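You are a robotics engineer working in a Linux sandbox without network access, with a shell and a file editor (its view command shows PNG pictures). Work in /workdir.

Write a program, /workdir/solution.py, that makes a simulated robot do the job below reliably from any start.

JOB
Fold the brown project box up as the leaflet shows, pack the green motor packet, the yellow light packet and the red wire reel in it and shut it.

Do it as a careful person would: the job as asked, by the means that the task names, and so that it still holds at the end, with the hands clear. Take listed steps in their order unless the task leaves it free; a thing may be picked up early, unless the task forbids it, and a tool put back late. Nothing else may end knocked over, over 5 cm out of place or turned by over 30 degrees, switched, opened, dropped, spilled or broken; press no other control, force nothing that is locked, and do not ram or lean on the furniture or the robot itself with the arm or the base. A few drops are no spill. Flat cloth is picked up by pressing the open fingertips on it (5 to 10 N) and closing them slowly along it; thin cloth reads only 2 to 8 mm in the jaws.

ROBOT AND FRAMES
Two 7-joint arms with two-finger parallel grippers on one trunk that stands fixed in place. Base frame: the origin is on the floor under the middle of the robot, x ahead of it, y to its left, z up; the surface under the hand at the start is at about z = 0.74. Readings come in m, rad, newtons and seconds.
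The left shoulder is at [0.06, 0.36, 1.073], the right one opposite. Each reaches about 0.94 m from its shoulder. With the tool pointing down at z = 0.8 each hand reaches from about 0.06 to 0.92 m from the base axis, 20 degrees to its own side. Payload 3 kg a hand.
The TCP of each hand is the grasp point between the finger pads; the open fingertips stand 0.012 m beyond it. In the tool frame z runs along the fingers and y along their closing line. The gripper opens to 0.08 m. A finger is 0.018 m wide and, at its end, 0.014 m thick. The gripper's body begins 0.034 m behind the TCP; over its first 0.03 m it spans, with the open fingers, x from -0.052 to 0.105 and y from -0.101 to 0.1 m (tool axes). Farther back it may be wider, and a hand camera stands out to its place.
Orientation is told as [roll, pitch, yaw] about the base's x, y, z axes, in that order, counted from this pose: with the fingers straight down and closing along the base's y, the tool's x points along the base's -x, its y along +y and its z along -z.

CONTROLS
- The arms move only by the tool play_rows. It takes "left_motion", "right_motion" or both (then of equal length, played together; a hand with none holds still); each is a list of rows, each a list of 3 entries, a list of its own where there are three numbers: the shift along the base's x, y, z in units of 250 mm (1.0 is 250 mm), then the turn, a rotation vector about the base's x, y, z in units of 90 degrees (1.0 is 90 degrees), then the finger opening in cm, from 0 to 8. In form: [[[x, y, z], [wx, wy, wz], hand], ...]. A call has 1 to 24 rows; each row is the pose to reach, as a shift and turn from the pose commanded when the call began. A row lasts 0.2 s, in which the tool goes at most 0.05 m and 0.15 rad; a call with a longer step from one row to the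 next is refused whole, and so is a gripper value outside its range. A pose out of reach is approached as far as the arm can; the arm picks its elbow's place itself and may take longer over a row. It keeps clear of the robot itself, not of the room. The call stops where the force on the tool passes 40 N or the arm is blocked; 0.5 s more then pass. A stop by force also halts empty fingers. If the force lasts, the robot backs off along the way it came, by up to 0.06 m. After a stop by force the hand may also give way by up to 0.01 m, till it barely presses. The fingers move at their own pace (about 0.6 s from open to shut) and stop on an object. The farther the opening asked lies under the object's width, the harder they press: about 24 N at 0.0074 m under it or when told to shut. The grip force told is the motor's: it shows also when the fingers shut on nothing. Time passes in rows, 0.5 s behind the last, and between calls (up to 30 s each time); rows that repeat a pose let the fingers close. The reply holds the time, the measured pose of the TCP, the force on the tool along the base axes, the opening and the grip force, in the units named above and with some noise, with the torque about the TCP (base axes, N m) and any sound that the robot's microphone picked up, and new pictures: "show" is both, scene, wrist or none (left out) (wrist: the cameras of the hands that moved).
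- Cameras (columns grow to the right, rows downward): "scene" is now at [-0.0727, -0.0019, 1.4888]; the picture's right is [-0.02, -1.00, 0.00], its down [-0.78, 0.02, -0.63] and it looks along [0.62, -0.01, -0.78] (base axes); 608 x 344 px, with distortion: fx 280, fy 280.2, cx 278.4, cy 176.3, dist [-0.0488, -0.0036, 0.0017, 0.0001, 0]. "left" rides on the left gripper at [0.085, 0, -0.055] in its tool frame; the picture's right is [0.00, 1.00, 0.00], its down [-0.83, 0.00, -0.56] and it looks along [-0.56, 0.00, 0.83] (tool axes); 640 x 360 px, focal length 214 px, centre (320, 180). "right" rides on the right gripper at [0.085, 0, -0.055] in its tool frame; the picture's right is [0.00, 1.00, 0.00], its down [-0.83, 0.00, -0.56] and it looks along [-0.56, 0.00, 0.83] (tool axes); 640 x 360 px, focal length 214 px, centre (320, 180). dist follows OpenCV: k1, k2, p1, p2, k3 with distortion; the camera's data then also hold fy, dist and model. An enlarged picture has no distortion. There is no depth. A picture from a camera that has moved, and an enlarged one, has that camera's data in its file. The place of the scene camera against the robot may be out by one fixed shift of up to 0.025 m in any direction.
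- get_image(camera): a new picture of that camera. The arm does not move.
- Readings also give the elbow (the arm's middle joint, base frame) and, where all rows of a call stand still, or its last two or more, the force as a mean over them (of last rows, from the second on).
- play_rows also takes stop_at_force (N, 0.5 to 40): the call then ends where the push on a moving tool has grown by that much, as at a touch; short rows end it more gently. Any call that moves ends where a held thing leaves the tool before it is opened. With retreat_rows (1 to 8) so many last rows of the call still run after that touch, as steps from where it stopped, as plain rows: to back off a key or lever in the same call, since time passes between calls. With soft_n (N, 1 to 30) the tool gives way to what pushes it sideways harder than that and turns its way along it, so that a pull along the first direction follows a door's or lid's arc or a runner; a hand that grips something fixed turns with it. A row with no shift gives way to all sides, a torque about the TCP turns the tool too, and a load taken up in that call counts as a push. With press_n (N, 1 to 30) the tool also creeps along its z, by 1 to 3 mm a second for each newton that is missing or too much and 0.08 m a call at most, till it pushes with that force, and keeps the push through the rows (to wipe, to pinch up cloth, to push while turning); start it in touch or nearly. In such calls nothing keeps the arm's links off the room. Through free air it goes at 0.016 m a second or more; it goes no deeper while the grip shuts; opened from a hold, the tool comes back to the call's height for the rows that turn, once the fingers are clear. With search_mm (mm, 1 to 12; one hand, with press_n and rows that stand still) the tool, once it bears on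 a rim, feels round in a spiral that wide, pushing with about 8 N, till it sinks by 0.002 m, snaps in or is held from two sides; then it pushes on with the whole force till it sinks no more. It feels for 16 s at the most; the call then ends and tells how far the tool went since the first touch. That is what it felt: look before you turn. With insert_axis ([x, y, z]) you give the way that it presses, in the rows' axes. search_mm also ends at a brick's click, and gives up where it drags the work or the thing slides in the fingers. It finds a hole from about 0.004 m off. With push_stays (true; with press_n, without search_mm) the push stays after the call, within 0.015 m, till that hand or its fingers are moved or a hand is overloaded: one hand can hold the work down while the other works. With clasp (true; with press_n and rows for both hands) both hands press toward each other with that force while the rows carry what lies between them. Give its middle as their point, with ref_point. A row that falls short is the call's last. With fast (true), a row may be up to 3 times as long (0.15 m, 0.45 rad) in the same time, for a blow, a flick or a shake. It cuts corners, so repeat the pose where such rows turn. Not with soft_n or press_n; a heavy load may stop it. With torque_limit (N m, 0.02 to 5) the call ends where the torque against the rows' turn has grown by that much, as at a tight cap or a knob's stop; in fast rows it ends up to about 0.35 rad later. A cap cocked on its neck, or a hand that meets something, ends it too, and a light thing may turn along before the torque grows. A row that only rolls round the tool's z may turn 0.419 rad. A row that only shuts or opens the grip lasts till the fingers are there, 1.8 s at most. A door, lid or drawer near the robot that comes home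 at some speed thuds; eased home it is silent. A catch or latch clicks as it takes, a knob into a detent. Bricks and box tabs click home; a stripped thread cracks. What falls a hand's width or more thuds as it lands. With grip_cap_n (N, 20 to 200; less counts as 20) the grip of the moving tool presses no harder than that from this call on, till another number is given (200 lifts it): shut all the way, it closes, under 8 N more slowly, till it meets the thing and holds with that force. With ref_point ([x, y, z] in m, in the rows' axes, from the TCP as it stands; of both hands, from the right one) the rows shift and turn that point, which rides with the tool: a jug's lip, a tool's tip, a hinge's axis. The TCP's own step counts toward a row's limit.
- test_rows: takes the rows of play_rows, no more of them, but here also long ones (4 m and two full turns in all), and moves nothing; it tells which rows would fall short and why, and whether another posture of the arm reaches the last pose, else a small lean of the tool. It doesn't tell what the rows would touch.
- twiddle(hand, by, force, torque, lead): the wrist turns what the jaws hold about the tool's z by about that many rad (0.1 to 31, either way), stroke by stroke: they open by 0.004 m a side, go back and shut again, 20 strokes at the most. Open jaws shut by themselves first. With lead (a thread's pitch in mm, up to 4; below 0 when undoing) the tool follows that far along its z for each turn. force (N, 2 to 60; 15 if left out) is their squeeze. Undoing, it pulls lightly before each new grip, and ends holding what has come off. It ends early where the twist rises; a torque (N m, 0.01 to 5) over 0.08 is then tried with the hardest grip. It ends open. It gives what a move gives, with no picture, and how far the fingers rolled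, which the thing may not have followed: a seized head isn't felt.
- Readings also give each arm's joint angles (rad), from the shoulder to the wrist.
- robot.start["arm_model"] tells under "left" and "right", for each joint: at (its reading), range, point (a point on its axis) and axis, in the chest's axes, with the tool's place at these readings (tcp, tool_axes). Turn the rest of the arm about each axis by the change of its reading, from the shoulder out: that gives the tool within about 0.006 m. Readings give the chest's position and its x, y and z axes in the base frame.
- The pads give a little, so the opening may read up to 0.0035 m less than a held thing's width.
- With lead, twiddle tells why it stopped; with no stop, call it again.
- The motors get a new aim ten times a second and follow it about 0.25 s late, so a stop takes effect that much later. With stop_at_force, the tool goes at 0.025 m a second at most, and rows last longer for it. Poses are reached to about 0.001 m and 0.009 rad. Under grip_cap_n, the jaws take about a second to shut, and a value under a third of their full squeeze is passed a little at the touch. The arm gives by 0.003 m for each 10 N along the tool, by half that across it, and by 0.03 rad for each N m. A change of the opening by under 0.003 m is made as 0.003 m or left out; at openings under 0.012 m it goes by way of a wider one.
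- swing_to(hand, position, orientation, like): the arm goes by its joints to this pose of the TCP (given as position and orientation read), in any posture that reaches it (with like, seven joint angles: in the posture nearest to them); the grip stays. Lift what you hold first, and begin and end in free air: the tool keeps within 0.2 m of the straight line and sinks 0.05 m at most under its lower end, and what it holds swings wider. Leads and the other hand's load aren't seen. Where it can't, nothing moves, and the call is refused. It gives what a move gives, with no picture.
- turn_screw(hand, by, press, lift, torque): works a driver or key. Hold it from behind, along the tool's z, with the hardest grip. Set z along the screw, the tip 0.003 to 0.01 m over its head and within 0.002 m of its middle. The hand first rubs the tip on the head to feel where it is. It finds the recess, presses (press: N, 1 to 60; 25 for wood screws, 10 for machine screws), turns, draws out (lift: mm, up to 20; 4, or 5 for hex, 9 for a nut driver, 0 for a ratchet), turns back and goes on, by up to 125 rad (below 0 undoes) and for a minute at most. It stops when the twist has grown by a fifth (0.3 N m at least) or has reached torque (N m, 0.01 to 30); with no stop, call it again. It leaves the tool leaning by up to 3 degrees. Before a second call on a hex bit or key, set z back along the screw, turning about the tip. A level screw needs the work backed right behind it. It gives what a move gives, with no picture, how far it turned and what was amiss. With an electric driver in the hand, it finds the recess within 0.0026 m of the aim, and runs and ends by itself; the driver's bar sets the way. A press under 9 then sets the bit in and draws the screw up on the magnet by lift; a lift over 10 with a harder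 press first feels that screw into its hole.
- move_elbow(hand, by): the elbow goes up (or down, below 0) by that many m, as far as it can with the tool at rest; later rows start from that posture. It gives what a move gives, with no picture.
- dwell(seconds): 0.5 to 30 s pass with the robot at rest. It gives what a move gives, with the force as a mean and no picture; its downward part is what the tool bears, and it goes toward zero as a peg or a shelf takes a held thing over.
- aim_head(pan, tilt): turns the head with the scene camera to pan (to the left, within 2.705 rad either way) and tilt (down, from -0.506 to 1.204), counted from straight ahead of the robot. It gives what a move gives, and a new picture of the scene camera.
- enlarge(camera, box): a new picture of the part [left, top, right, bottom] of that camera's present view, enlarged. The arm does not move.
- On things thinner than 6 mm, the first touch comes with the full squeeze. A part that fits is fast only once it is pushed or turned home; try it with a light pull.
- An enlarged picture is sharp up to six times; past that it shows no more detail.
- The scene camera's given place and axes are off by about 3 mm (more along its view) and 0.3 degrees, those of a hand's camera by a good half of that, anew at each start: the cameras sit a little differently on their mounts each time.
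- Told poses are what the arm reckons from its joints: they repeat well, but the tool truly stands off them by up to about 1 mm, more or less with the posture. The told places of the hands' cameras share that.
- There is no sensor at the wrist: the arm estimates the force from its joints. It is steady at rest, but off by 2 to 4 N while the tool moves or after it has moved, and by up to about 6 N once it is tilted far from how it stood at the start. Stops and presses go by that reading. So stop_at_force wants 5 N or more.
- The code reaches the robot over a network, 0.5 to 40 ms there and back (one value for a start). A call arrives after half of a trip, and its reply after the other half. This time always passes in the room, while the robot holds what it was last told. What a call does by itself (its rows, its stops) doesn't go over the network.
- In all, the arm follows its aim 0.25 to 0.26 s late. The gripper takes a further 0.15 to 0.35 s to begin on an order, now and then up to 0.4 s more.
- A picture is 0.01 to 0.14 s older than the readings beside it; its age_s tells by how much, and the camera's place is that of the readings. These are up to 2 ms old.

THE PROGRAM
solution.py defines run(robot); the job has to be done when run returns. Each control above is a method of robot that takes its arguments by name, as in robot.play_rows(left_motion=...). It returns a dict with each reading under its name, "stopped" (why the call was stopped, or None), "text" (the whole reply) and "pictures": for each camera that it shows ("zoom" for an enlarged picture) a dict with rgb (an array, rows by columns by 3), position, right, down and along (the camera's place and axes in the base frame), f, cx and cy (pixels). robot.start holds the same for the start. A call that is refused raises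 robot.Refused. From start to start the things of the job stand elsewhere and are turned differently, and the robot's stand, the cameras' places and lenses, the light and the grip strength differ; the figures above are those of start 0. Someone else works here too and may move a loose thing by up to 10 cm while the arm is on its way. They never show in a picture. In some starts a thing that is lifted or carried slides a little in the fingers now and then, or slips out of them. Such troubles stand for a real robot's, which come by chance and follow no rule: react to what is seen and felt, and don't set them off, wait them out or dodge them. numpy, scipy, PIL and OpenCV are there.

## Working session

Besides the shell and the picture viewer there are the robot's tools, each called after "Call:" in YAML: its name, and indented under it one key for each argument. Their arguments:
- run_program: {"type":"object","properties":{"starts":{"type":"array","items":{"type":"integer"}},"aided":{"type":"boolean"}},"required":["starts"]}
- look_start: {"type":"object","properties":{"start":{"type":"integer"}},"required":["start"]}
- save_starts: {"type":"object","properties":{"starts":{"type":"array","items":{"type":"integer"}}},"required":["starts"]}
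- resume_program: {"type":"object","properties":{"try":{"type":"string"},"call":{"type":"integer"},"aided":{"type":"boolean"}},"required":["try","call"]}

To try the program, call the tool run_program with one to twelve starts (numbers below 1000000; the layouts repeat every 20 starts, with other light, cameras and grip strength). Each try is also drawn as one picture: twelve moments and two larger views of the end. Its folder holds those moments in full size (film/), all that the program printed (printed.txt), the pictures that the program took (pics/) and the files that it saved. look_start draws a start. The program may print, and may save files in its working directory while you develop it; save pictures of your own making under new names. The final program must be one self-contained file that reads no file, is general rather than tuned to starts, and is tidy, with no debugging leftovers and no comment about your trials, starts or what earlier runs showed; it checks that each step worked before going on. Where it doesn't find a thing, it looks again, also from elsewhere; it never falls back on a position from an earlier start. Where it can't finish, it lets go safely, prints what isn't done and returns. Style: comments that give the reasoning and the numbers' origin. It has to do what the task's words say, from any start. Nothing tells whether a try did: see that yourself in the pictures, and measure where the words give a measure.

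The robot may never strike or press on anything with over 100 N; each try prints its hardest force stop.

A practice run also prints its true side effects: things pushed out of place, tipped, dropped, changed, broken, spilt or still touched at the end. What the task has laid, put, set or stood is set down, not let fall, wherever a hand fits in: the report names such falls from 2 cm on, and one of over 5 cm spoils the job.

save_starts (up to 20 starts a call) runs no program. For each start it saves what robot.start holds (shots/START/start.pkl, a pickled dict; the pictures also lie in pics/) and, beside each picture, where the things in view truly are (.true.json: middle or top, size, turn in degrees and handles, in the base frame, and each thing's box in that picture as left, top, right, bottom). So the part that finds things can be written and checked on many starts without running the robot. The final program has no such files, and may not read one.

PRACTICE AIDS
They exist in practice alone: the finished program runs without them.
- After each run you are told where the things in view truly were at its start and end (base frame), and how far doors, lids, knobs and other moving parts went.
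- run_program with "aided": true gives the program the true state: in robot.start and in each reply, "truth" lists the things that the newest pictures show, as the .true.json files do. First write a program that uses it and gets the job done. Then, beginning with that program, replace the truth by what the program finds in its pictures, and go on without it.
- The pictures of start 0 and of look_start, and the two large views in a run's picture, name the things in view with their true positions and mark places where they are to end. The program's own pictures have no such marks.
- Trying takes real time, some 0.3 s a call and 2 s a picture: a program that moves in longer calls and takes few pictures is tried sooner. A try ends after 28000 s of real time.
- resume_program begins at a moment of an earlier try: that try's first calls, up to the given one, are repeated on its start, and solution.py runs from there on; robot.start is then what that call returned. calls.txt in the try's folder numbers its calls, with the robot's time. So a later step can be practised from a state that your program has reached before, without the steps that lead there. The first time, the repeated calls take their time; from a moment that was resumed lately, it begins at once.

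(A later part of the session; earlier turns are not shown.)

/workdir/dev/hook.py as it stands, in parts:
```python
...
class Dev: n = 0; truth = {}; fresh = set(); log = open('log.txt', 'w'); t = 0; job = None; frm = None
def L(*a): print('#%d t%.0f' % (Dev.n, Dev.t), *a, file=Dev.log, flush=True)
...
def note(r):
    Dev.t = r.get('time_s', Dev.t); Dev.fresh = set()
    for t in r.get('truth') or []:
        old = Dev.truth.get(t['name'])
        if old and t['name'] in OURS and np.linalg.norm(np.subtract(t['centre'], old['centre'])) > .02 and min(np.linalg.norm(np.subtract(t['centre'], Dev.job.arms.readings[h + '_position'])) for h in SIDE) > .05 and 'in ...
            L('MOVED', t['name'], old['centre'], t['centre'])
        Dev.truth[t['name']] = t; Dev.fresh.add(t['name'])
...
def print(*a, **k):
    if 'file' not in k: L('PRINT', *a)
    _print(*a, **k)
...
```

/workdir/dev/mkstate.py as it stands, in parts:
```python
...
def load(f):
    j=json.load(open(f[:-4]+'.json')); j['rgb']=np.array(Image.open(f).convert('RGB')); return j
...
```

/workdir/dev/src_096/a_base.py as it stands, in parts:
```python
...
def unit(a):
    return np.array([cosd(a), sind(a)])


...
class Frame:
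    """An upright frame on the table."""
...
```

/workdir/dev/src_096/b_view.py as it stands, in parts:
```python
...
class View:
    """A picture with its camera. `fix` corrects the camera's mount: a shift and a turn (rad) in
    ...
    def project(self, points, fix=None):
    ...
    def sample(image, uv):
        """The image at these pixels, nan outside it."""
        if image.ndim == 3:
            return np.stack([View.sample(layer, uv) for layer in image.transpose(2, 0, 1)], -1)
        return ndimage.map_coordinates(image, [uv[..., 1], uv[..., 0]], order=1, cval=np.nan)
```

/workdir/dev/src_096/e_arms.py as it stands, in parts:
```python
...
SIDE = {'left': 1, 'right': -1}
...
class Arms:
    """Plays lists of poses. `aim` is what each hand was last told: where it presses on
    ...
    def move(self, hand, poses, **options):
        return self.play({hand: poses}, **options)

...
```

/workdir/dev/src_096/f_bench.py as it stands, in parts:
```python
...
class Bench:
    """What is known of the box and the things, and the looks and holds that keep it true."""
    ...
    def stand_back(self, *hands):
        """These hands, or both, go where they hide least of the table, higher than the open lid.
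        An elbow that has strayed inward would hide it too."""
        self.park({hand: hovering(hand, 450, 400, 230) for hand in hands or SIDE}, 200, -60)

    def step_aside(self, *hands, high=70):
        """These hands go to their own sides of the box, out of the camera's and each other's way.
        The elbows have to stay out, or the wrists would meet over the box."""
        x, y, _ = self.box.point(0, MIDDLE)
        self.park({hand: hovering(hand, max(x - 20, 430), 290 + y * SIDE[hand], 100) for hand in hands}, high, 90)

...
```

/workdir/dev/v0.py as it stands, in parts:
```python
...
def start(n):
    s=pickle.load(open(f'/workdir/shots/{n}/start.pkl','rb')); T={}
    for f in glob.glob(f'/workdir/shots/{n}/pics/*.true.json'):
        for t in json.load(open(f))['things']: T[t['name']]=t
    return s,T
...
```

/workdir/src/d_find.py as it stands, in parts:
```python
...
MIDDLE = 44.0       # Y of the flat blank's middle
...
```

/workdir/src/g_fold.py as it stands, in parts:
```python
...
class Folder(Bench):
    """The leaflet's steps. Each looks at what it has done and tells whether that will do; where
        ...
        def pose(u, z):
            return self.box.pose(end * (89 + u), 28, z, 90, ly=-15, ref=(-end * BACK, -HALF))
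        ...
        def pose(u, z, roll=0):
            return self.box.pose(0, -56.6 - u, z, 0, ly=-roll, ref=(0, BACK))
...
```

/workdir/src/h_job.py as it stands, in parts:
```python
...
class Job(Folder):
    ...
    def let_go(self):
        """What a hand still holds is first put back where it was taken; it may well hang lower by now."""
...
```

```bash
cd /workdir && JV=left timeout 500 python3 dev/dry4.py "412,-96" "near wing" 2>&1 | awk '{print}' | sed 's/  */ /g' | awk -F'[][]' '{split($2,a," "); if (a[4]>=157) print}' | head -50; sed -n 1,60p dev/dry.py | cut -c1-220
```

```text
1 2 [ 9 -15 -8 158 -3 38 -85] [ 31. 442. 187.] 16
1 3 [ 11 -12 -6 159 -2 33 -82] [ 28. 415. 165.] 15
1 4 [ 14 -8 -3 159 -1 29 -79] [ 25. 388. 143.] 15
1 5 [ 15 -4 -1 159 0 25 -76] [ 21. 361. 122.] 15
1 6 [ 17 1 1 158 0 21 -72] [ 18. 334. 100.] 16
1 7 [ 17 1 1 158 0 21 -72] [ 18. 334. 100.] 16
2 0 [ 17 1 1 158 0 21 -72] [ 18. 334. 100.] 16
2 2 [-75 60 89 157 -78 62 -12] [-35. 289. 108.] 17
2 3 [-73 60 91 159 -77 62 -7] [-61. 267. 112.] 15
2 4 [-69 59 93 160 -76 62 -2] [-87. 245. 117.] 14
2 5 [-65 59 94 161 -75 62 4] [-114. 222. 121.] 13
2 6 [-60 58 96 162 -74 61 9] [-140. 200. 125.] 12
2 7 [-60 58 96 162 -74 61 9] [-140. 200. 125.] 12
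3 0 [-59 58 96 162 -77 61 6] [-139. 195. 125.] 12
3 1 [-58 57 96 162 -80 61 2] [-137. 189. 125.] 12
3 2 [-57 57 96 163 -83 60 -2] [-136. 184. 125.] 11
3 3 [-57 56 96 163 -87 59 -5] [-135. 179. 126.] 11
3 4 [-56 56 96 163 -90 58 -9] [-133. 173. 126.] 11
3 5 [-56 55 95 164 -94 57 -13] [-132. 168. 126.] 10
3 6 [-55 55 95 164 -98 56 -16] [-131. 163. 126.] 10
3 7 [ -55 54 94 164 -102 54 -20] [-129. 158. 126.] 10
3 8 [ -55 54 93 164 -106 52 -24] [-128. 152. 126.] 10
3 9 [ -55 53 92 164 -110 50 -28] [-127. 147. 127.] 10
3 10 [ -54 53 91 164 -114 48 -32] [-125. 142. 127.] 10
3 11 [ -54 53 89 164 -119 46 -36] [-124. 136. 127.] 10
3 12 [ -54 52 88 163 -123 43 -40] [-123. 131. 127.] 11
3 13 [ -47 53 81 160 -127 44 -37] [-113. 121. 106.] 14
3 14 [ -43 54 77 157 -130 44 -36] [-106. 113. 90.] 17
3 15 [ -43 54 77 157 -130 44 -36] [-106. 113. 90.] 17
4 0 [ -43 54 77 157 -130 44 -36] [-106. 113. 90.] 17
4 1 [ -42 55 78 157 -125 47 -32] [-106. 110. 91.] 17
7 12 [-39 52 94 157 -94 73 -82] [-118. 141. 128.] 17
7 13 [-39 51 95 158 -96 73 -87] [-119. 145. 127.] 16
7 14 [-40 51 95 159 -98 73 -93] [-120. 148. 126.] 15
7 15 [ -41 50 95 161 -100 72 -98] [-121. 151. 125.] 13
7 16 [ -42 49 96 162 -102 71 -104] [-122. 154. 124.] 12
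7 17 [ -36 48 89 158 -105 70 -103] [-109. 141. 108.] 16
9 12 [ -37 48 89 157 -104 69 -98] [-101. 138. 112.] 17
9 13 [ -42 48 95 161 -101 70 -99] [-113. 150. 127.] 13
9 14 [-41 48 95 160 -99 71 -92] [-114. 152. 127.] 14
9 15 [-40 49 96 159 -96 73 -86] [-116. 155. 127.] 15
9 16 [-40 49 96 159 -94 74 -80] [-117. 158. 127.] 15
9 17 [-40 50 96 158 -91 75 -74] [-119. 160. 127.] 16
9 18 [-39 50 96 157 -89 75 -69] [-120. 163. 127.] 17
9 19 [-40 51 96 157 -87 76 -63] [-122. 166. 126.] 17
9 26 [-47 55 96 157 -76 72 -24] [-131. 184. 126.] 17
9 27 [-49 56 96 157 -75 71 -19] [-133. 187. 126.] 17
9 28 [-51 56 96 158 -74 70 -13] [-134. 189. 125.] 16
9 29 [-53 57 96 159 -74 68 -8] [-136. 192. 125.] 15
9 30 [-55 58 96 159 -74 66 -2] [-137. 195. 125.] 15
# offline run of solution.py with a perfect robot: prints the least gap between the hands and the least height of hand body/camera
import sys, json, glob, pickle, numpy as np
from scipy.spatial import cKDTree
from scipy.spatial.transform import Rotation as Rot
DOWN=np.diag([-1.,1,-1])
def boxpts(x0,x1,y0,y1,w0,w1,d=7):
    g=[np.linspace(a,b,max(2,int((b-a)/d)+1)) for a,b in((x0,x1),(y0,y1),(w0,w1))]
    P=np.array(np.meshgrid(*g,indexing='ij')).reshape(3,-1).T
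    k=np.zeros(len(P),bool)
    for i in range(3): k|=(P[:,i]==g[i][0])|(P[:,i]==g[i][-1])
    return P[k]
def cyl(r,w0,w1): return np.array([[r*np.cos(a),r*np.sin(a),w] for a in np.linspace(0,6.28,36) for w in np.arange(w0,w1+1,10)])
BODY=np.vstack([boxpts(-20,20,-102,102,46,70),boxpts(-29,29,-102,102,70,110),boxpts(-52,-29,-13,13,57,93),cyl(44,120,170),cyl(50,180,290)]+
   [[[x,y,w] for x,w in((77,75),(96,68),(110,81),(90,94),(93,80),(60,100),(45,105)) for y in(-14,0,14)]])
def hand(o):
    f=np.vstack([boxpts(-8.7,8.7,o/2,o/2+14,0,18),boxpts(-9,9,o/2+5,o/2+20,18,30),boxpts(-10.5,10.5,o/2+5,o/2+26,30,46)])
    return np.vstack([f,f*[1,-1,1]])
def fk(m,q):
    R=np.eye(3); t=np.zeros(3); P=[]; A=[]
    for p,a,d in zip(np.array(m['point']),np.array(m['axis']),np.array(q)-m['at']):
        P.append(R@p+t); A.append(R@a); Q=Rot.from_rotvec(a*d).as_matrix(); t=t+R@(p-Q@p); R=R@Q
    z=np.array([0,0,1.073])
    return R@m['tcp']+t+z,R@np.array(m['tool_axes']).T,np.array(P)+z,np.array(A)
def ik(m,q,p,R):
    lo,hi=np.array(m['range']).T
    for it in range(40):
        p1,R1,P,A=fk(m,q); e=np.r_[p-p1,Rot.from_matrix(R@R1.T).as_rotvec()]
        if np.abs(e).max()<2e-4: break
        J=np.vstack([np.cross(A,p1-P).T,A.T]); Ji=J.T@np.linalg.inv(J@J.T+2e-4*np.eye(6)); dq=Ji@e+(it<2)*(np.eye(7)-Ji@J)@np.array([0,0,-.3*q[2],0,-.1*q[4],0,0]); q=np.clip(q+dq*min(1,.15/np.abs(dq).max()),lo,hi)
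    return q,np.abs(e).max(),min((q-lo).min(),(hi-q).min()),int(np.argmin(np.minimum(q-lo,hi-q)))+1
def caps(m,q,h):
    _,_,P,A=fk(m,q); P=P*1000; s=A[5]*(1 if h=='right' else -1); W=P[5]; f=(W-P[3])/np.linalg.norm(W-P[3]); C=[]
    for a,b,r in((W+85*s,W+85*s-130*f,42),(W+50*s,W-20*s,52),(P[3],W-200*f,65),(W-200*f,W+85*s-130*f,45)):
        C+=[np.r_[a+(b-a)*t,r] for t in np.linspace(0,1,6)]
    return np.array(C)
class Dry:
    class Refused(Exception): pass
    def __init__(s,start,box=None):
        s.start=pickle.load(open(f'/workdir/shots/{start}/start.pkl','rb')); T={}
        for f in glob.glob(f'/workdir/shots/{start}/pics/*.true.json'):
            for t in json.load(open(f))['things']: T[t['name']]=t
        if box: T['brown project box'].update(centre=[box[0],box[1],.741],yaw=box[2])
        s.start['truth']=list(T.values()); s.r=dict(s.start); s.r.update(stopped=None,text=''); s.n=0; s.t=0
        s.st={h:[np.array(s.start[h+'_position']),Rot.from_euler('xyz',s.start[h+'_orientation']).as_matrix()@DOWN,80] for h in('left','right')}
        s.m=s.start['arm_model']; s.q={h:np.array(s.m[h]['at']) for h in s.m}
    def pts(s,h,q):
        p,R,o=q; T=lambda P:p*1000+(np.c_[P[:,:2],12-P[:,2]])@R.T
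        return T(BODY),T(hand(o))
    def play_rows(s,left_motion=None,right_motion=None,**kw):
        M={h:m for h,m in(('left',left_motion),('right',right_motion)) if m}; q0={h:list(s.st[h]) for h in s.st}; s.n+=1
        tip=(999,0); gap=(999,0); low=999; ag=(999,0); lim=(9,'')
        for i in range(len(next(iter(M.values())))):
            for h,m in M.items():
                q=[q0[h][0]+np.array(m[i][0])*.25,Rot.from_rotvec(np.array(m[i][1])*np.pi/2).as_matrix()@q0[h][1],m[i][2]*10]
                if not kw.get('fast') and np.linalg.norm(q[0]-s.st[h][0])>.0501: print('  !! long row',s.n)
                s.st[h]=q; s.q[h],e,mg,j=ik(s.m[h],s.q[h],q[0],q[1]); lim=min(lim,(mg-(e>.002),h+str(j)))
            A,B=s.pts('left',s.st['left']),s.pts('right',s.st['right'])
            d=cKDTree(np.vstack(A)).query(np.vstack(B),distance_upper_bound=60)[0].min(); gap=min(gap,(d,i)); low=min(low,A[0][:,2].min()-740,B[0][:,2].min()-740)
            tip=min(tip,(float(min(A[1][:,2].min(),B[1][:,2].min())-740),i))
            CA,CB=caps(s.m['left'],s.q['left'],'left'),caps(s.m['right'],s.q['right'],'right')
```

```bash
cd /workdir && cat > dev/x11.py <<'E'

import random
def run(robot):
    j = Dev.job = Job(robot); note(j.arms.readings)
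    Arms.wait = lambda s, t: 0; Bench.look = lambda s, *a: 0; Bench.hold = lambda s, *a, **k: 0
    globals()['tbox'] = lambda: None
    def pe(self, hand, pose, length, number):
        self.arms.move(hand, [pose(length + u, 1 + z) for u, z in ((8, 6), (8, 3), (0, 0), (-6, 0))]); return 0
    Folder.press_edge = pe
    C = [(404, -116), (404, -128), (404, -140), (404, -156), (412, -120), (400, -124)]
    random.seed(str(robot.start['pictures']['scene']['position']) + str(robot.start['pictures']['scene']['f']))
    j.stand_back()
    for c in random.sample(C, 2):
        j.box = j.work = Frame(*c, 0); j.step_aside(*SIDE)
        for name, step, ang in (('side', partial(j.fold_side, -1), {}), ('ear', partial(j.fold_ear, -1, -1), {'near side': 91}), ('wing', partial(j.fold_wing, -1), {'back wall': 48, 'lid': 16})):
            j.angles = dict(ang); L('==', c, name)
            try: step(0); print(c, name, 'ok')
            except Upset as u: print(c, name, u); j.let_go(); j.stand_back(); j.step_aside(*SIDE)
E
dev/build v=2 extra=x11.py
```

```text
1737 lines
```

Call:
run_program:
  starts: [2204,2224,2244,2264,2284,2304]
  aided: true

```text
start 2204: the program crashed; ended at 54 s after 26 calls; force stops 0; side effects: none; picture: runs/108_start2204/film.png
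truly, at the start (base frame, m): brown project box middle [0.632, 0.072, 0.741], turned -119.0 degrees; green motor packet middle [0.736, 0.318, 0.75], turned 122.0 degrees; brown project box inside top [0.633, 0.071, 0.743], turned -119.0 degrees; yellow light packet middle [0.544, 0.291, 0.749], turned -5.0 degrees; red wire reel middle [0.579, -0.118, 0.75], turned 26.0 degrees; brown project box right front ear middle [0.508, 0.014, 0.741], turned to -0.0 degrees (shut 90.0, open 0.0); brown project box right side middle [0.579, -0.025, 0.741], turned to 0.0 degrees (shut 90.0, open 0.0); brown project box right back ear middle [0.647, -0.062, 0.741], turned to 0.0 degrees (shut 90.0, open 0.0); brown project box inner wall middle [0.52, 0.133, 0.741], turned to 0.0 degrees (shut 90.0, open 0.0); brown project box front wall middle [0.563, 0.11, 0.741], turned to -0.0 degrees (shut 90.0, open 0.0); brown project box left front ear middle [0.614, 0.208, 0.741], turned to -0.0 degrees (shut 90.0, open 0.0); brown project box wall top middle [0.541, 0.121, 0.741], turned to -0.0 degrees (shut 90.0, open 0.0); brown project box right lid wing middle [0.719, -0.089, 0.741], turned to 0.0 degrees (shut 90.0, open 0.0); brown project box back wall middle [0.7, 0.035, 0.741], turned to -0.0 degrees (shut 90.0, open 0.0); brown project box left side middle [0.685, 0.169, 0.741], turned to 0.0 degrees (shut 90.0, open 0.0); rover battery middle [0.516, 0.627, 0.755], turned -90.0 degrees
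truly, at the end (base frame, m): brown project box middle [0.632, 0.072, 0.741], turned -119.0 degrees; green motor packet middle [0.736, 0.318, 0.75], turned 122.0 degrees; brown project box inside top [0.633, 0.071, 0.743], turned -119.0 degrees; yellow light packet middle [0.544, 0.291, 0.749], turned -5.0 degrees; red wire reel middle [0.579, -0.118, 0.75], turned 26.0 degrees; brown project box inner wall middle [0.52, 0.133, 0.741], turned to 0.0 degrees (shut 90.0, open 0.0); brown project box wall top middle [0.541, 0.121, 0.741], turned to -0.0 degrees (shut 90.0, open 0.0); brown project box front wall middle [0.563, 0.11, 0.741], turned to -0.0 degrees (shut 90.0, open 0.0); brown project box left front ear middle [0.614, 0.208, 0.741], turned to -0.0 degrees (shut 90.0, open 0.0); brown project box right front ear middle [0.508, 0.014, 0.741], turned to -0.0 degrees (shut 90.0, open 0.0); brown project box left side middle [0.685, 0.169, 0.741], turned to 0.0 degrees (shut 90.0, open 0.0); brown project box right side middle [0.579, -0.025, 0.741], turned to 0.0 degrees (shut 90.0, open 0.0); brown project box back wall middle [0.7, 0.035, 0.741], turned to -0.0 degrees (shut 90.0, open 0.0); brown project box left back ear middle [0.753, 0.132, 0.741], turned to 0.0 degrees (shut 90.0, open 0.0); brown project box right back ear middle [0.647, -0.062, 0.741], turned to 0.0 degrees (shut 90.0, open 0.0); brown project box lid middle [0.764, 0.0, 0.741], turned to -0.0 degrees (shut 90.0, open 0.0)
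truly, parts that move: brown project box right front ear turns from 90 (shut) to 0 (open) degrees: -0 at the start, -0 to -0 on the way, -0 at the end; brown project box right side turns from 90 (shut) to 0 (open) degrees: 0 at the start, 0 to 0 on the way, 0 at the end; brown project box right back ear turns from 90 (shut) to 0 (open) degrees: 0 at the start, 0 to 0 on the way, 0 at the end; brown project box inner wall turns from 90 (shut) to 0 (open) degrees: 0 at the start, 0 to 0 on the way, 0 at the end; brown project box front wall turns from 90 (shut) to 0 (open) degrees: -0 at the start, -0 to -0 on the way, -0 at the end; brown project box left front ear turns from 90 (shut) to 0 (open) degrees: -0 at the start, -0 to -0 on the way, -0 at the end; brown project box wall top turns from 90 (shut) to 0 (open) degrees: -0 at the start, -0 to -0 on the way, -0 at the end; brown project box right lid wing turns from 90 (shut) to 0 (open) degrees: 0 at the start, 0 to 0 on the way, 0 at the end
Traceback (most recent call last):
  File "solution.py", line 1735, in run
    try: step(0); print(c, name, 'ok')
         ~~~~^^^
  File "solution.py", line 952, in fold_side
    return self.angles[name] > 84 - 2 * number
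           ~~~~~~~~~~~^^^^^^
KeyError: 'near side'

start 2224: the program crashed; ended at 147 s after 72 calls; force stops 0; side effects: none; picture: runs/108_start2224/film.png
truly, at the start (base frame, m): brown project box middle [0.632, 0.072, 0.741], turned -119.0 degrees; green motor packet middle [0.736, 0.318, 0.75], turned 122.0 degrees; brown project box inside top [0.633, 0.071, 0.743], turned -119.0 degrees; yellow light packet middle [0.544, 0.291, 0.749], turned -5.0 degrees; red wire reel middle [0.579, -0.118, 0.75], turned 26.0 degrees; brown project box right back ear middle [0.647, -0.062, 0.741], turned to 0.0 degrees (shut 90.0, open 0.0); brown project box right lid wing middle [0.719, -0.089, 0.741], turned to 0.0 degrees (shut 90.0, open 0.0); brown project box right side middle [0.579, -0.025, 0.741], turned to 0.0 degrees (shut 90.0, open 0.0); brown project box back wall middle [0.7, 0.035, 0.741], turned to -0.0 degrees (shut 90.0, open 0.0); brown project box lid middle [0.764, 0.0, 0.741], turned to -0.0 degrees (shut 90.0, open 0.0); brown project box inner wall middle [0.52, 0.133, 0.741], turned to 0.0 degrees (shut 90.0, open 0.0); brown project box lid flap middle [0.825, -0.033, 0.741], turned to 0.0 degrees (shut 90.0, open 0.0); brown project box right front ear middle [0.508, 0.014, 0.741], turned to -0.0 degrees (shut 90.0, open 0.0); brown project box left front ear middle [0.614, 0.208, 0.741], turned to -0.0 degrees (shut 90.0, open 0.0); brown project box wall top middle [0.541, 0.121, 0.741], turned to -0.0 degrees (shut 90.0, open 0.0); brown project box front wall middle [0.563, 0.11, 0.741], turned to -0.0 degrees (shut 90.0, open 0.0)
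truly, at the end (base frame, m): brown project box middle [0.632, 0.072, 0.741], turned -119.0 degrees; green motor packet middle [0.736, 0.318, 0.75], turned 122.0 degrees; brown project box inside top [0.633, 0.071, 0.743], turned -119.0 degrees; yellow light packet middle [0.544, 0.291, 0.749], turned -5.0 degrees; red wire reel middle [0.579, -0.118, 0.75], turned 26.0 degrees; brown project box inner wall middle [0.52, 0.133, 0.741], turned to 0.0 degrees (shut 90.0, open 0.0); brown project box wall top middle [0.541, 0.121, 0.741], turned to -0.0 degrees (shut 90.0, open 0.0); brown project box front wall middle [0.563, 0.11, 0.741], turned to -0.0 degrees (shut 90.0, open 0.0); brown project box left front ear middle [0.614, 0.208, 0.741], turned to -0.0 degrees (shut 90.0, open 0.0); brown project box right front ear middle [0.508, 0.014, 0.741], turned to -0.0 degrees (shut 90.0, open 0.0); brown project box left side middle [0.685, 0.169, 0.741], turned to 0.0 degrees (shut 90.0, open 0.0); brown project box right side middle [0.579, -0.025, 0.741], turned to 0.0 degrees (shut 90.0, open 0.0); brown project box back wall middle [0.7, 0.035, 0.741], turned to -0.0 degrees (shut 90.0, open 0.0); brown project box left back ear middle [0.753, 0.132, 0.741], turned to 0.0 degrees (shut 90.0, open 0.0); brown project box right back ear middle [0.647, -0.062, 0.741], turned to 0.0 degrees (shut 90.0, open 0.0); brown project box lid middle [0.764, 0.0, 0.741], turned to -0.0 degrees (shut 90.0, open 0.0)
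truly, parts that move: brown project box right back ear turns from 90 (shut) to 0 (open) degrees: 0 at the start, 0 to 0 on the way, 0 at the end; brown project box right lid wing turns from 90 (shut) to 0 (open) degrees: 0 at the start, 0 to 0 on the way, 0 at the end; brown project box right side turns from 90 (shut) to 0 (open) degrees: 0 at the start, 0 to 0 on the way, 0 at the end; brown project box back wall turns from 90 (shut) to 0 (open) degrees: -0 at the start, -0 to -0 on the way, -0 at the end; brown project box lid turns from 90 (shut) to 0 (open) degrees: -0 at the start, -0 to -0 on the way, -0 at the end; brown project box inner wall turns from 90 (shut) to 0 (open) degrees: 0 at the start, 0 to 0 on the way, 0 at the end; brown project box lid flap turns from 90 (shut) to 0 (open) degrees: 0 at the start, 0 to 0 on the way, 0 at the end; brown project box right front ear turns from 90 (shut) to 0 (open) degrees: -0 at the start, -0 to -0 on the way, -0 at the end
(404, -156) side the right hand fell short of its aim
(404, -156) ear ok
(404, -156) wing ok
Traceback (most recent call last):
  File "solution.py", line 1735, in run
    try: step(0); print(c, name, 'ok')
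         ~~~~^^^
  File "solution.py", line 952, in fold_side
    return self.angles[name] > 84 - 2 * number
           ~~~~~~~~~~~^^^^^^
KeyError: 'near side'

start 2244: the program crashed; ended at 52 s after 26 calls; force stops 0; side effects: none; picture: runs/108_start2244/film.png
truly, at the start (base frame, m): brown project box middle [0.632, 0.072, 0.741], turned -119.0 degrees; green motor packet middle [0.736, 0.317, 0.75], turned 122.0 degrees; brown project box inside top [0.633, 0.071, 0.743], turned -119.0 degrees; yellow light packet middle [0.544, 0.291, 0.749], turned -5.0 degrees; red wire reel middle [0.579, -0.118, 0.75], turned 26.0 degrees; brown project box inner wall middle [0.52, 0.133, 0.741], turned to 0.0 degrees (shut 90.0, open 0.0); brown project box left front ear middle [0.614, 0.207, 0.741], turned to -0.0 degrees (shut 90.0, open 0.0); brown project box wall top middle [0.541, 0.121, 0.741], turned to -0.0 degrees (shut 90.0, open 0.0); brown project box front wall middle [0.563, 0.109, 0.741], turned to -0.0 degrees (shut 90.0, open 0.0); brown project box right front ear middle [0.508, 0.013, 0.741], turned to -0.0 degrees (shut 90.0, open 0.0); brown project box right side middle [0.579, -0.025, 0.741], turned to 0.0 degrees (shut 90.0, open 0.0); brown project box left side middle [0.685, 0.169, 0.741], turned to 0.0 degrees (shut 90.0, open 0.0); rover battery middle [0.516, 0.627, 0.755], turned -90.0 degrees; brass thumb nut middle [0.576, 0.62, 0.754], turned 90.0 degrees; brown project box right back ear middle [0.647, -0.062, 0.741], turned to 0.0 degrees (shut 90.0, open 0.0); deck spacer middle [0.636, 0.62, 0.766], turned 90.0 degrees
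truly, at the end (base frame, m): brown project box middle [0.632, 0.072, 0.741], turned -119.0 degrees; green motor packet middle [0.736, 0.317, 0.75], turned 122.0 degrees; brown project box inside top [0.633, 0.071, 0.743], turned -119.0 degrees; yellow light packet middle [0.544, 0.291, 0.749], turned -5.0 degrees; red wire reel middle [0.579, -0.118, 0.75], turned 26.0 degrees; brown project box inner wall middle [0.52, 0.133, 0.741], turned to 0.0 degrees (shut 90.0, open 0.0); brown project box wall top middle [0.541, 0.121, 0.741], turned to -0.0 degrees (shut 90.0, open 0.0); brown project box front wall middle [0.563, 0.109, 0.741], turned to -0.0 degrees (shut 90.0, open 0.0); brown project box left front ear middle [0.614, 0.207, 0.741], turned to -0.0 degrees (shut 90.0, open 0.0); brown project box right front ear middle [0.508, 0.013, 0.741], turned to -0.0 degrees (shut 90.0, open 0.0); brown project box left side middle [0.685, 0.169, 0.741], turned to 0.0 degrees (shut 90.0, open 0.0); brown project box right side middle [0.579, -0.025, 0.741], turned to 0.0 degrees (shut 90.0, open 0.0); brown project box back wall middle [0.7, 0.034, 0.741], turned to -0.0 degrees (shut 90.0, open 0.0); brown project box left back ear middle [0.753, 0.132, 0.741], turned to 0.0 degrees (shut 90.0, open 0.0); brown project box right back ear middle [0.647, -0.062, 0.741], turned to 0.0 degrees (shut 90.0, open 0.0); brown project box lid middle [0.764, -0.001, 0.741], turned to -0.0 degrees (shut 90.0, open 0.0)
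truly, parts that move: brown project box inner wall turns from 90 (shut) to 0 (open) degrees: 0 at the start, 0 to 0 on the way, 0 at the end; brown project box left front ear turns from 90 (shut) to 0 (open) degrees: -0 at the start, -0 to -0 on the way, -0 at the end; brown project box wall top turns from 90 (shut) to 0 (open) degrees: -0 at the start, -0 to -0 on the way, -0 at the end; brown project box front wall turns from 90 (shut) to 0 (open) degrees: -0 at the start, -0 to -0 on the way, -0 at the end; brown project box right front ear turns from 90 (shut) to 0 (open) degrees: -0 at the start, -0 to -0 on the way, -0 at the end; brown project box right side turns from 90 (shut) to 0 (open) degrees: 0 at the start, 0 to 0 on the way, 0 at the end; brown project box left side turns from 90 (shut) to 0 (open) degrees: 0 at the start, 0 to 0 on the way, 0 at the end; brown project box right back ear turns from 90 (shut) to 0 (open) degrees: 0 at the start, 0 to 0 on the way, 0 at the end
Traceback (most recent call last):
  File "solution.py", line 1735, in run
    try: step(0); print(c, name, 'ok')
         ~~~~^^^
  File "solution.py", line 952, in fold_side
    return self.angles[name] > 84 - 2 * number
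           ~~~~~~~~~~~^^^^^^
KeyError: 'near side'

start 2264: the program crashed; ended at 52 s after 26 calls; force stops 0; side effects: none; picture: runs/108_start2264/film.png
truly, at the start (base frame, m): brown project box middle [0.632, 0.072, 0.741], turned -119.0 degrees; green motor packet middle [0.736, 0.318, 0.75], turned 122.0 degrees; brown project box inside top [0.633, 0.071, 0.743], turned -119.0 degrees; yellow light packet middle [0.544, 0.291, 0.749], turned -5.0 degrees; red wire reel middle [0.579, -0.118, 0.75], turned 26.0 degrees; brown project box right front ear middle [0.508, 0.014, 0.741], turned to -0.0 degrees (shut 90.0, open 0.0); brown project box left front ear middle [0.614, 0.208, 0.741], turned to -0.0 degrees (shut 90.0, open 0.0); brown project box right side middle [0.579, -0.025, 0.741], turned to 0.0 degrees (shut 90.0, open 0.0); brown project box left side middle [0.685, 0.169, 0.741], turned to 0.0 degrees (shut 90.0, open 0.0); brown project box inner wall middle [0.52, 0.133, 0.741], turned to 0.0 degrees (shut 90.0, open 0.0); brown project box wall top middle [0.541, 0.121, 0.741], turned to -0.0 degrees (shut 90.0, open 0.0); brown project box front wall middle [0.563, 0.11, 0.741], turned to -0.0 degrees (shut 90.0, open 0.0); brown project box right back ear middle [0.647, -0.062, 0.741], turned to 0.0 degrees (shut 90.0, open 0.0); brown project box left back ear middle [0.753, 0.132, 0.741], turned to 0.0 degrees (shut 90.0, open 0.0); deck spacer middle [0.636, 0.62, 0.766], turned 90.0 degrees; brass thumb nut middle [0.576, 0.62, 0.754], turned 90.0 degrees
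truly, at the end (base frame, m): brown project box middle [0.632, 0.072, 0.741], turned -119.0 degrees; green motor packet middle [0.736, 0.318, 0.75], turned 122.0 degrees; brown project box inside top [0.633, 0.071, 0.743], turned -119.0 degrees; yellow light packet middle [0.544, 0.291, 0.749], turned -5.0 degrees; red wire reel middle [0.579, -0.118, 0.75], turned 26.0 degrees; brown project box inner wall middle [0.52, 0.133, 0.741], turned to 0.0 degrees (shut 90.0, open 0.0); brown project box wall top middle [0.541, 0.121, 0.741], turned to -0.0 degrees (shut 90.0, open 0.0); brown project box front wall middle [0.563, 0.11, 0.741], turned to -0.0 degrees (shut 90.0, open 0.0); brown project box left front ear middle [0.614, 0.208, 0.741], turned to -0.0 degrees (shut 90.0, open 0.0); brown project box right front ear middle [0.508, 0.014, 0.741], turned to -0.0 degrees (shut 90.0, open 0.0); brown project box left side middle [0.685, 0.169, 0.741], turned to 0.0 degrees (shut 90.0, open 0.0); brown project box right side middle [0.579, -0.025, 0.741], turned to 0.0 degrees (shut 90.0, open 0.0); brown project box back wall middle [0.7, 0.035, 0.741], turned to -0.0 degrees (shut 90.0, open 0.0); brown project box left back ear middle [0.753, 0.132, 0.741], turned to 0.0 degrees (shut 90.0, open 0.0); brown project box right back ear middle [0.647, -0.062, 0.741], turned to 0.0 degrees (shut 90.0, open 0.0); brown project box lid middle [0.764, 0.0, 0.741], turned to -0.0 degrees (shut 90.0, open 0.0)
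truly, parts that move: brown project box right front ear turns from 90 (shut) to 0 (open) degrees: -0 at the start, -0 to -0 on the way, -0 at the end; brown project box left front ear turns from 90 (shut) to 0 (open) degrees: -0 at the start, -0 to -0 on the way, -0 at the end; brown project box right side turns from 90 (shut) to 0 (open) degrees: 0 at the start, 0 to 0 on the way, 0 at the end; brown project box left side turns from 90 (shut) to 0 (open) degrees: 0 at the start, 0 to 0 on the way, 0 at the end; brown project box inner wall turns from 90 (shut) to 0 (open) degrees: 0 at the start, 0 to 0 on the way, 0 at the end; brown project box wall top turns from 90 (shut) to 0 (open) degrees: -0 at the start, -0 to -0 on the way, -0 at the end; brown project box front wall turns from 90 (shut) to 0 (open) degrees: -0 at the start, -0 to -0 on the way, -0 at the end; brown project box right back ear turns from 90 (shut) to 0 (open) degrees: 0 at the start, 0 to 0 on the way, 0 at the end
Traceback (most recent call last):
  File "solution.py", line 1735, in run
    try: step(0); print(c, name, 'ok')
         ~~~~^^^
  File "solution.py", line 952, in fold_side
    return self.angles[name] > 84 - 2 * number
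           ~~~~~~~~~~~^^^^^^
KeyError: 'near side'

start 2284: the program crashed; ended at 49 s after 26 calls; force stops 0; side effects: none; picture: runs/108_start2284/film.png
truly, at the start (base frame, m): brown project box middle [0.632, 0.072, 0.741], turned -119.0 degrees; green motor packet middle [0.736, 0.318, 0.75], turned 122.0 degrees; brown project box inside top [0.633, 0.071, 0.743], turned -119.0 degrees; yellow light packet middle [0.544, 0.291, 0.749], turned -5.0 degrees; red wire reel middle [0.579, -0.118, 0.75], turned 26.0 degrees; brown project box right back ear middle [0.647, -0.062, 0.741], turned to 0.0 degrees (shut 90.0, open 0.0); brown project box right lid wing middle [0.719, -0.089, 0.741], turned to 0.0 degrees (shut 90.0, open 0.0); brown project box right side middle [0.579, -0.025, 0.741], turned to 0.0 degrees (shut 90.0, open 0.0); brown project box left front ear middle [0.614, 0.208, 0.741], turned to -0.0 degrees (shut 90.0, open 0.0); brown project box inner wall middle [0.52, 0.133, 0.741], turned to 0.0 degrees (shut 90.0, open 0.0); brown project box wall top middle [0.541, 0.121, 0.741], turned to -0.0 degrees (shut 90.0, open 0.0); brown project box lid middle [0.764, 0.0, 0.741], turned to -0.0 degrees (shut 90.0, open 0.0); brown project box back wall middle [0.7, 0.035, 0.741], turned to -0.0 degrees (shut 90.0, open 0.0); brown project box front wall middle [0.563, 0.11, 0.741], turned to -0.0 degrees (shut 90.0, open 0.0); brown project box right front ear middle [0.508, 0.014, 0.741], turned to -0.0 degrees (shut 90.0, open 0.0); brown project box lid flap middle [0.825, -0.033, 0.741], turned to 0.0 degrees (shut 90.0, open 0.0)
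truly, at the end (base frame, m): brown project box middle [0.632, 0.072, 0.741], turned -119.0 degrees; green motor packet middle [0.736, 0.318, 0.75], turned 122.0 degrees; brown project box inside top [0.633, 0.071, 0.743], turned -119.0 degrees; yellow light packet middle [0.544, 0.291, 0.749], turned -5.0 degrees; red wire reel middle [0.579, -0.118, 0.75], turned 26.0 degrees; brown project box inner wall middle [0.52, 0.133, 0.741], turned to 0.0 degrees (shut 90.0, open 0.0); brown project box wall top middle [0.541, 0.121, 0.741], turned to -0.0 degrees (shut 90.0, open 0.0); brown project box front wall middle [0.563, 0.11, 0.741], turned to -0.0 degrees (shut 90.0, open 0.0); brown project box left front ear middle [0.614, 0.208, 0.741], turned to -0.0 degrees (shut 90.0, open 0.0); brown project box right front ear middle [0.508, 0.014, 0.741], turned to -0.0 degrees (shut 90.0, open 0.0); brown project box left side middle [0.685, 0.169, 0.741], turned to 0.0 degrees (shut 90.0, open 0.0); brown project box right side middle [0.579, -0.025, 0.741], turned to 0.0 degrees (shut 90.0, open 0.0); brown project box back wall middle [0.7, 0.035, 0.741], turned to -0.0 degrees (shut 90.0, open 0.0); brown project box left back ear middle [0.753, 0.132, 0.741], turned to 0.0 degrees (shut 90.0, open 0.0); brown project box right back ear middle [0.647, -0.062, 0.741], turned to 0.0 degrees (shut 90.0, open 0.0); brown project box lid middle [0.764, 0.0, 0.741], turned to -0.0 degrees (shut 90.0, open 0.0)
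truly, parts that move: brown project box right back ear turns from 90 (shut) to 0 (open) degrees: 0 at the start, 0 to 0 on the way, 0 at the end; brown project box right lid wing turns from 90 (shut) to 0 (open) degrees: 0 at the start, 0 to 0 on the way, 0 at the end; brown project box right side turns from 90 (shut) to 0 (open) degrees: 0 at the start, 0 to 0 on the way, 0 at the end; brown project box left front ear turns from 90 (shut) to 0 (open) degrees: -0 at the start, -0 to -0 on the way, -0 at the end; brown project box inner wall turns from 90 (shut) to 0 (open) degrees: 0 at the start, 0 to 0 on the way, 0 at the end; brown project box wall top turns from 90 (shut) to 0 (open) degrees: -0 at the start, -0 to -0 on the way, -0 at the end; brown project box lid turns from 90 (shut) to 0 (open) degrees: -0 at the start, -0 to -0 on the way, -0 at the end; brown project box back wall turns from 90 (shut) to 0 (open) degrees: -0 at the start, -0 to -0 on the way, -0 at the end
Traceback (most recent call last):
  File "solution.py", line 1735, in run
    try: step(0); print(c, name, 'ok')
         ~~~~^^^
  File "solution.py", line 952, in fold_side
    return self.angles[name] > 84 - 2 * number
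           ~~~~~~~~~~~^^^^^^
KeyError: 'near side'

start 2304: the program crashed; ended at 49 s after 26 calls; force stops 0; side effects: none; picture: runs/108_start2304/film.png
truly, at the start (base frame, m): brown project box middle [0.632, 0.072, 0.741], turned -119.0 degrees; green motor packet middle [0.736, 0.318, 0.75], turned 122.0 degrees; brown project box inside top [0.633, 0.071, 0.743], turned -119.0 degrees; yellow light packet middle [0.544, 0.291, 0.749], turned -5.0 degrees; red wire reel middle [0.579, -0.118, 0.75], turned 26.0 degrees; brown project box right lid wing middle [0.719, -0.089, 0.741], turned to 0.0 degrees (shut 90.0, open 0.0); brown project box right back ear middle [0.647, -0.062, 0.741], turned to 0.0 degrees (shut 90.0, open 0.0); brown project box right side middle [0.579, -0.025, 0.741], turned to 0.0 degrees (shut 90.0, open 0.0); brown project box lid middle [0.764, 0.0, 0.741], turned to -0.0 degrees (shut 90.0, open 0.0); brown project box lid flap middle [0.825, -0.033, 0.741], turned to 0.0 degrees (shut 90.0, open 0.0); brown project box back wall middle [0.7, 0.035, 0.741], turned to -0.0 degrees (shut 90.0, open 0.0); brass thumb nut middle [0.576, 0.62, 0.754], turned 90.0 degrees; brown project box right front ear middle [0.508, 0.014, 0.741], turned to -0.0 degrees (shut 90.0, open 0.0); deck spacer middle [0.636, 0.62, 0.766], turned 90.0 degrees; rover battery middle [0.516, 0.627, 0.755], turned -90.0 degrees; brass thumb nut middle [0.576, 0.67, 0.754], turned 90.0 degrees
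truly, at the end (base frame, m): brown project box middle [0.632, 0.072, 0.741], turned -119.0 degrees; green motor packet middle [0.736, 0.318, 0.75], turned 122.0 degrees; brown project box inside top [0.633, 0.071, 0.743], turned -119.0 degrees; yellow light packet middle [0.544, 0.291, 0.749], turned -5.0 degrees; red wire reel middle [0.579, -0.118, 0.75], turned 26.0 degrees; brown project box inner wall middle [0.52, 0.133, 0.741], turned to 0.0 degrees (shut 90.0, open 0.0); brown project box wall top middle [0.541, 0.121, 0.741], turned to -0.0 degrees (shut 90.0, open 0.0); brown project box front wall middle [0.563, 0.11, 0.741], turned to -0.0 degrees (shut 90.0, open 0.0); brown project box left front ear middle [0.614, 0.208, 0.741], turned to -0.0 degrees (shut 90.0, open 0.0); brown project box right front ear middle [0.508, 0.014, 0.741], turned to -0.0 degrees (shut 90.0, open 0.0); brown project box left side middle [0.685, 0.169, 0.741], turned to 0.0 degrees (shut 90.0, open 0.0); brown project box right side middle [0.579, -0.025, 0.741], turned to 0.0 degrees (shut 90.0, open 0.0); brown project box back wall middle [0.7, 0.035, 0.741], turned to -0.0 degrees (shut 90.0, open 0.0); brown project box left back ear middle [0.753, 0.132, 0.741], turned to 0.0 degrees (shut 90.0, open 0.0); brown project box right back ear middle [0.647, -0.062, 0.741], turned to 0.0 degrees (shut 90.0, open 0.0); brown project box lid middle [0.764, 0.0, 0.741], turned to -0.0 degrees (shut 90.0, open 0.0)
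truly, parts that move: brown project box right lid wing turns from 90 (shut) to 0 (open) degrees: 0 at the start, 0 to 0 on the way, 0 at the end; brown project box right back ear turns from 90 (shut) to 0 (open) degrees: 0 at the start, 0 to 0 on the way, 0 at the end; brown project box right side turns from 90 (shut) to 0 (open) degrees: 0 at the start, 0 to 0 on the way, 0 at the end; brown project box lid turns from 90 (shut) to 0 (open) degrees: -0 at the start, -0 to -0 on the way, -0 at the end; brown project box lid flap turns from 90 (shut) to 0 (open) degrees: 0 at the start, 0 to 0 on the way, 0 at the end; brown project box back wall turns from 90 (shut) to 0 (open) degrees: -0 at the start, -0 to -0 on the way, -0 at the end; brown project box right front ear turns from 90 (shut) to 0 (open) degrees: -0 at the start, -0 to -0 on the way, -0 at the end; brown project box left front ear turns from 90 (shut) to 0 (open) degrees: -0 at the start, -0 to -0 on the way, -0 at the end
Traceback (most recent call last):
  File "solution.py", line 1735, in run
    try: step(0); print(c, name, 'ok')
         ~~~~^^^
  File "solution.py", line 952, in fold_side
    return self.angles[name] > 84 - 2 * number
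           ~~~~~~~~~~~^^^^^^
KeyError: 'near side'
```

```bash
cd /workdir && for d in runs/108*; do python3 - $d <<'E'
import sys,re
cur=None;out=[]
for l in open(sys.argv[1]+'/log.txt'):
    if '==' in l: cur=[l.split('== ')[1].strip(),0,0,'']; out.append(cur)
    m=re.search(r'l\[([-\d,]+)\] e[-\d,]+ r\[([-\d,]+)\]',l)
    if m and cur: cur[1]=max(cur[1],eval(m[1])[3]); cur[2]=max(cur[2],eval(m[2])[3])
    if 'TEXT' in l and cur: cur[3]+=l[l.index('row'):].strip()[:110]
    if 'SHORT' in l and cur: cur[3]+=l[l.index(' r '):].strip()
print(out)
E
done
```

```text
[['(404, -140) side', 154, 162, '']]
[['(404, -156) side', 153, 174, "row 6 (row 6: the arm would meet the robot's body; short by 0.009 m and 0.0 rad)r -69,-97,80 o0 F-2,0,1 lag ['0,0,0'] l[-51,14,71,153,-32,26,-41] e187,392,1372 r[-100,16,102,174,-39,12,-50] e128,-441,1382"], ['(404, -156) ear', 151, 169, ''], ['(404, -156) wing', 156, 160, ''], ['(412, -120) side', 156, 171, '']]
[['(400, -124) side', 155, 161, '']]
[['(400, -124) side', 155, 162, '']]
[['(412, -120) side', 155, 171, '']]
[['(412, -120) side', 155, 170, '']]
```

```bash
cd /workdir && cat > /tmp/w2.py <<'E'
import glob, pickle, zlib, base64, re, sys, json
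from PIL import Image
exec(''.join(open(f).read() for f in sorted(glob.glob('/workdir/src/?_*.py'))))
d='/workdir/runs/107_start2119'
s = pickle.loads(zlib.decompress(base64.b64decode(open(sorted(glob.glob(d+'/state_*turn_the*'))[0]).read())))
def pic(n):
    j=json.load(open(n+'.json')); j['rgb']=np.array(Image.open(n+'.png').convert('RGB')); return j
fs=sorted(glob.glob(d+'/pics/*scene.png')); print(fs[:5])
p=pic(fs[3][:-4]); v=View(p,s['fix']['scene'],s['hue']['scene'])
x, y = np.meshgrid(np.arange(900, 200, -1.0), np.arange(400, -500, -1.0), indexing='ij')
im=np.nan_to_num(v.sample(p['rgb'].astype(float),v.project(np.dstack([x,y,0*x+740])))).astype('u1').copy()
room=ndimage.map_coordinates(s['room'].astype(float),[(x-120)/4,(y+700)/4],order=1)
im[abs(room)<.8]=(0,0,255)
lines = np.vstack([[0, MIDDLE] + 245 * unit(np.linspace(-40, 50, 12)).T] + [np.linspace((-60, y), (110, y), 12) for y in (-270, 330)])
for q in np.array([408,-124])+lines: cv2.circle(im,(int(400-q[1]),int(900-q[0])),3,(255,0,0),-1)
Image.fromarray(im).save('/tmp/a.png')
for f in glob.glob('/workdir/shots/19/pics/*scene.true.json'):
    for t in json.load(open(f))['things']:
        if 'leaflet' in t['name']: print(t)
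E
python3 /tmp/w2.py
```

```text
['/workdir/runs/107_start2119/pics/000_scene.png', '/workdir/runs/107_start2119/pics/002_scene.png', '/workdir/runs/107_start2119/pics/005_scene.png', '/workdir/runs/107_start2119/pics/020_scene.png', '/workdir/runs/107_start2119/pics/334_scene.png']
{'name': 'box leaflet', 'centre': [0.781, 0.015, 0.873], 'size': [0.42, 0.193, 0.265], 'yaw': -104.0, 'tilt': 0, 'foot_top_z': [0.74, 1.005], 'box': [258, 15, 398, 152]}
```

View /tmp/a.png

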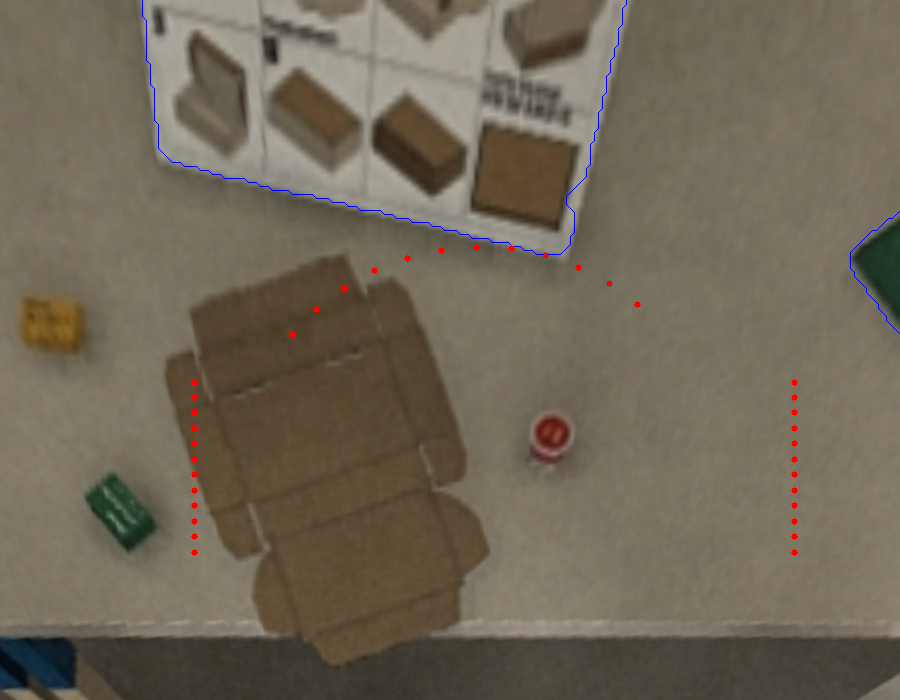

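```bash
cd /workdir && timeout 550 python3 dev/dry4.py "412,-96;404,-128" "near wing" "[1.15,1.22,1.28,1.33,1.37]" 2>&1 | tail -12; grep -h -A1 'the arm would meet' runs/0[6-9]*/log.txt | cut -c1-230 | sed 's/.*TEXT.*(//; s/.*SHORT//' | head -20
```

```text
412,-96 1.15 fnw l j4 119..166 j6 32..91 d7 m8
412,-96 1.22 fnw l j4 120..164 j6 32..80 d7 m10
412,-96 1.28 fnw l j4 141..164 j6 31..62 d9 m10
412,-96 1.33 fnw l j4 143..165 j6 13..50 d19 m9
412,-96 1.37 fnw l j4 117..166 j6 -33..61 d36 m-99
404,-128 1.15 fnw l j4 120..162 j6 32..90 d7 m12
404,-128 1.22 fnw l j4 120..160 j6 32..80 d7 m14
404,-128 1.28 fnw l j4 138..160 j6 32..64 d8 m14
404,-128 1.33 fnw l j4 138..162 j6 10..56 d15 m12
404,-128 1.37 fnw l j4 113..163 j6 -33..61 d21 m-99
row 8: the arm would meet the other arm; short by 0.009 m and 0.0 rad)
#80 t111 TEXT right joints allow a turn about the tool's z of: [0.698, -0.175]
--
row 10: the arm would meet the other arm; short by 0.004 m and 0.017 rad)
#109 t205 TEXT right joints allow a turn about the tool's z of: [0.524, 0.0]
--
row 21: the arm would meet the other arm; short by 0.02 m and 0.0 rad)
#309 t626     l 32,541,229 o80 F0,-1,0 r -174,469,81 o60 F2,1,2 WT94 IW85 BW39 Li14 Fp55 nBE90 nW91 fBE90 fW93 
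--
row 5: the arm would meet the other arm; short by 0.01 m and 0.0 rad)
#312 t630     l 32,540,239 o80 F0,-1,-1 r -173,469,101 o72 F0,1,1 WT94 IW85 BW39 Li14 Fp55 nBE90 nW91 fBE90 fW93 
row 1: the arm would meet the other arm; short by 0.03 m and 0.0 rad)
#313 t631     l 32,540,239 o80 F0,-1,-1 r -173,469,101 o72 F0,1,1 WT94 IW85 BW39 Li14 Fp55 nBE90 nW91 fBE90 fW93 
--
row 4: the arm would meet the other arm; short by 0.009 m and 0.0 rad)
#316 t634     l 32,540,249 o80 F0,-1,-2 r -173,469,102 o80 F0,2,1 WT94 IW85 BW39 Li14 Fp55 nBE90 nW91 fBE90 fW93 
row 1: the arm would meet the other arm; short by 0.03 m and 0.0 rad)
#317 t635     l 32,540,249 o80 F0,-1,-2 r -173,469,102 o80 F0,2,1 WT94 IW85 BW39 Li14 Fp55 nBE90 nW91 fBE90 fW93 
--
row 3: the arm would meet the other arm; short by 0.003 m and 0.0 rad)
```

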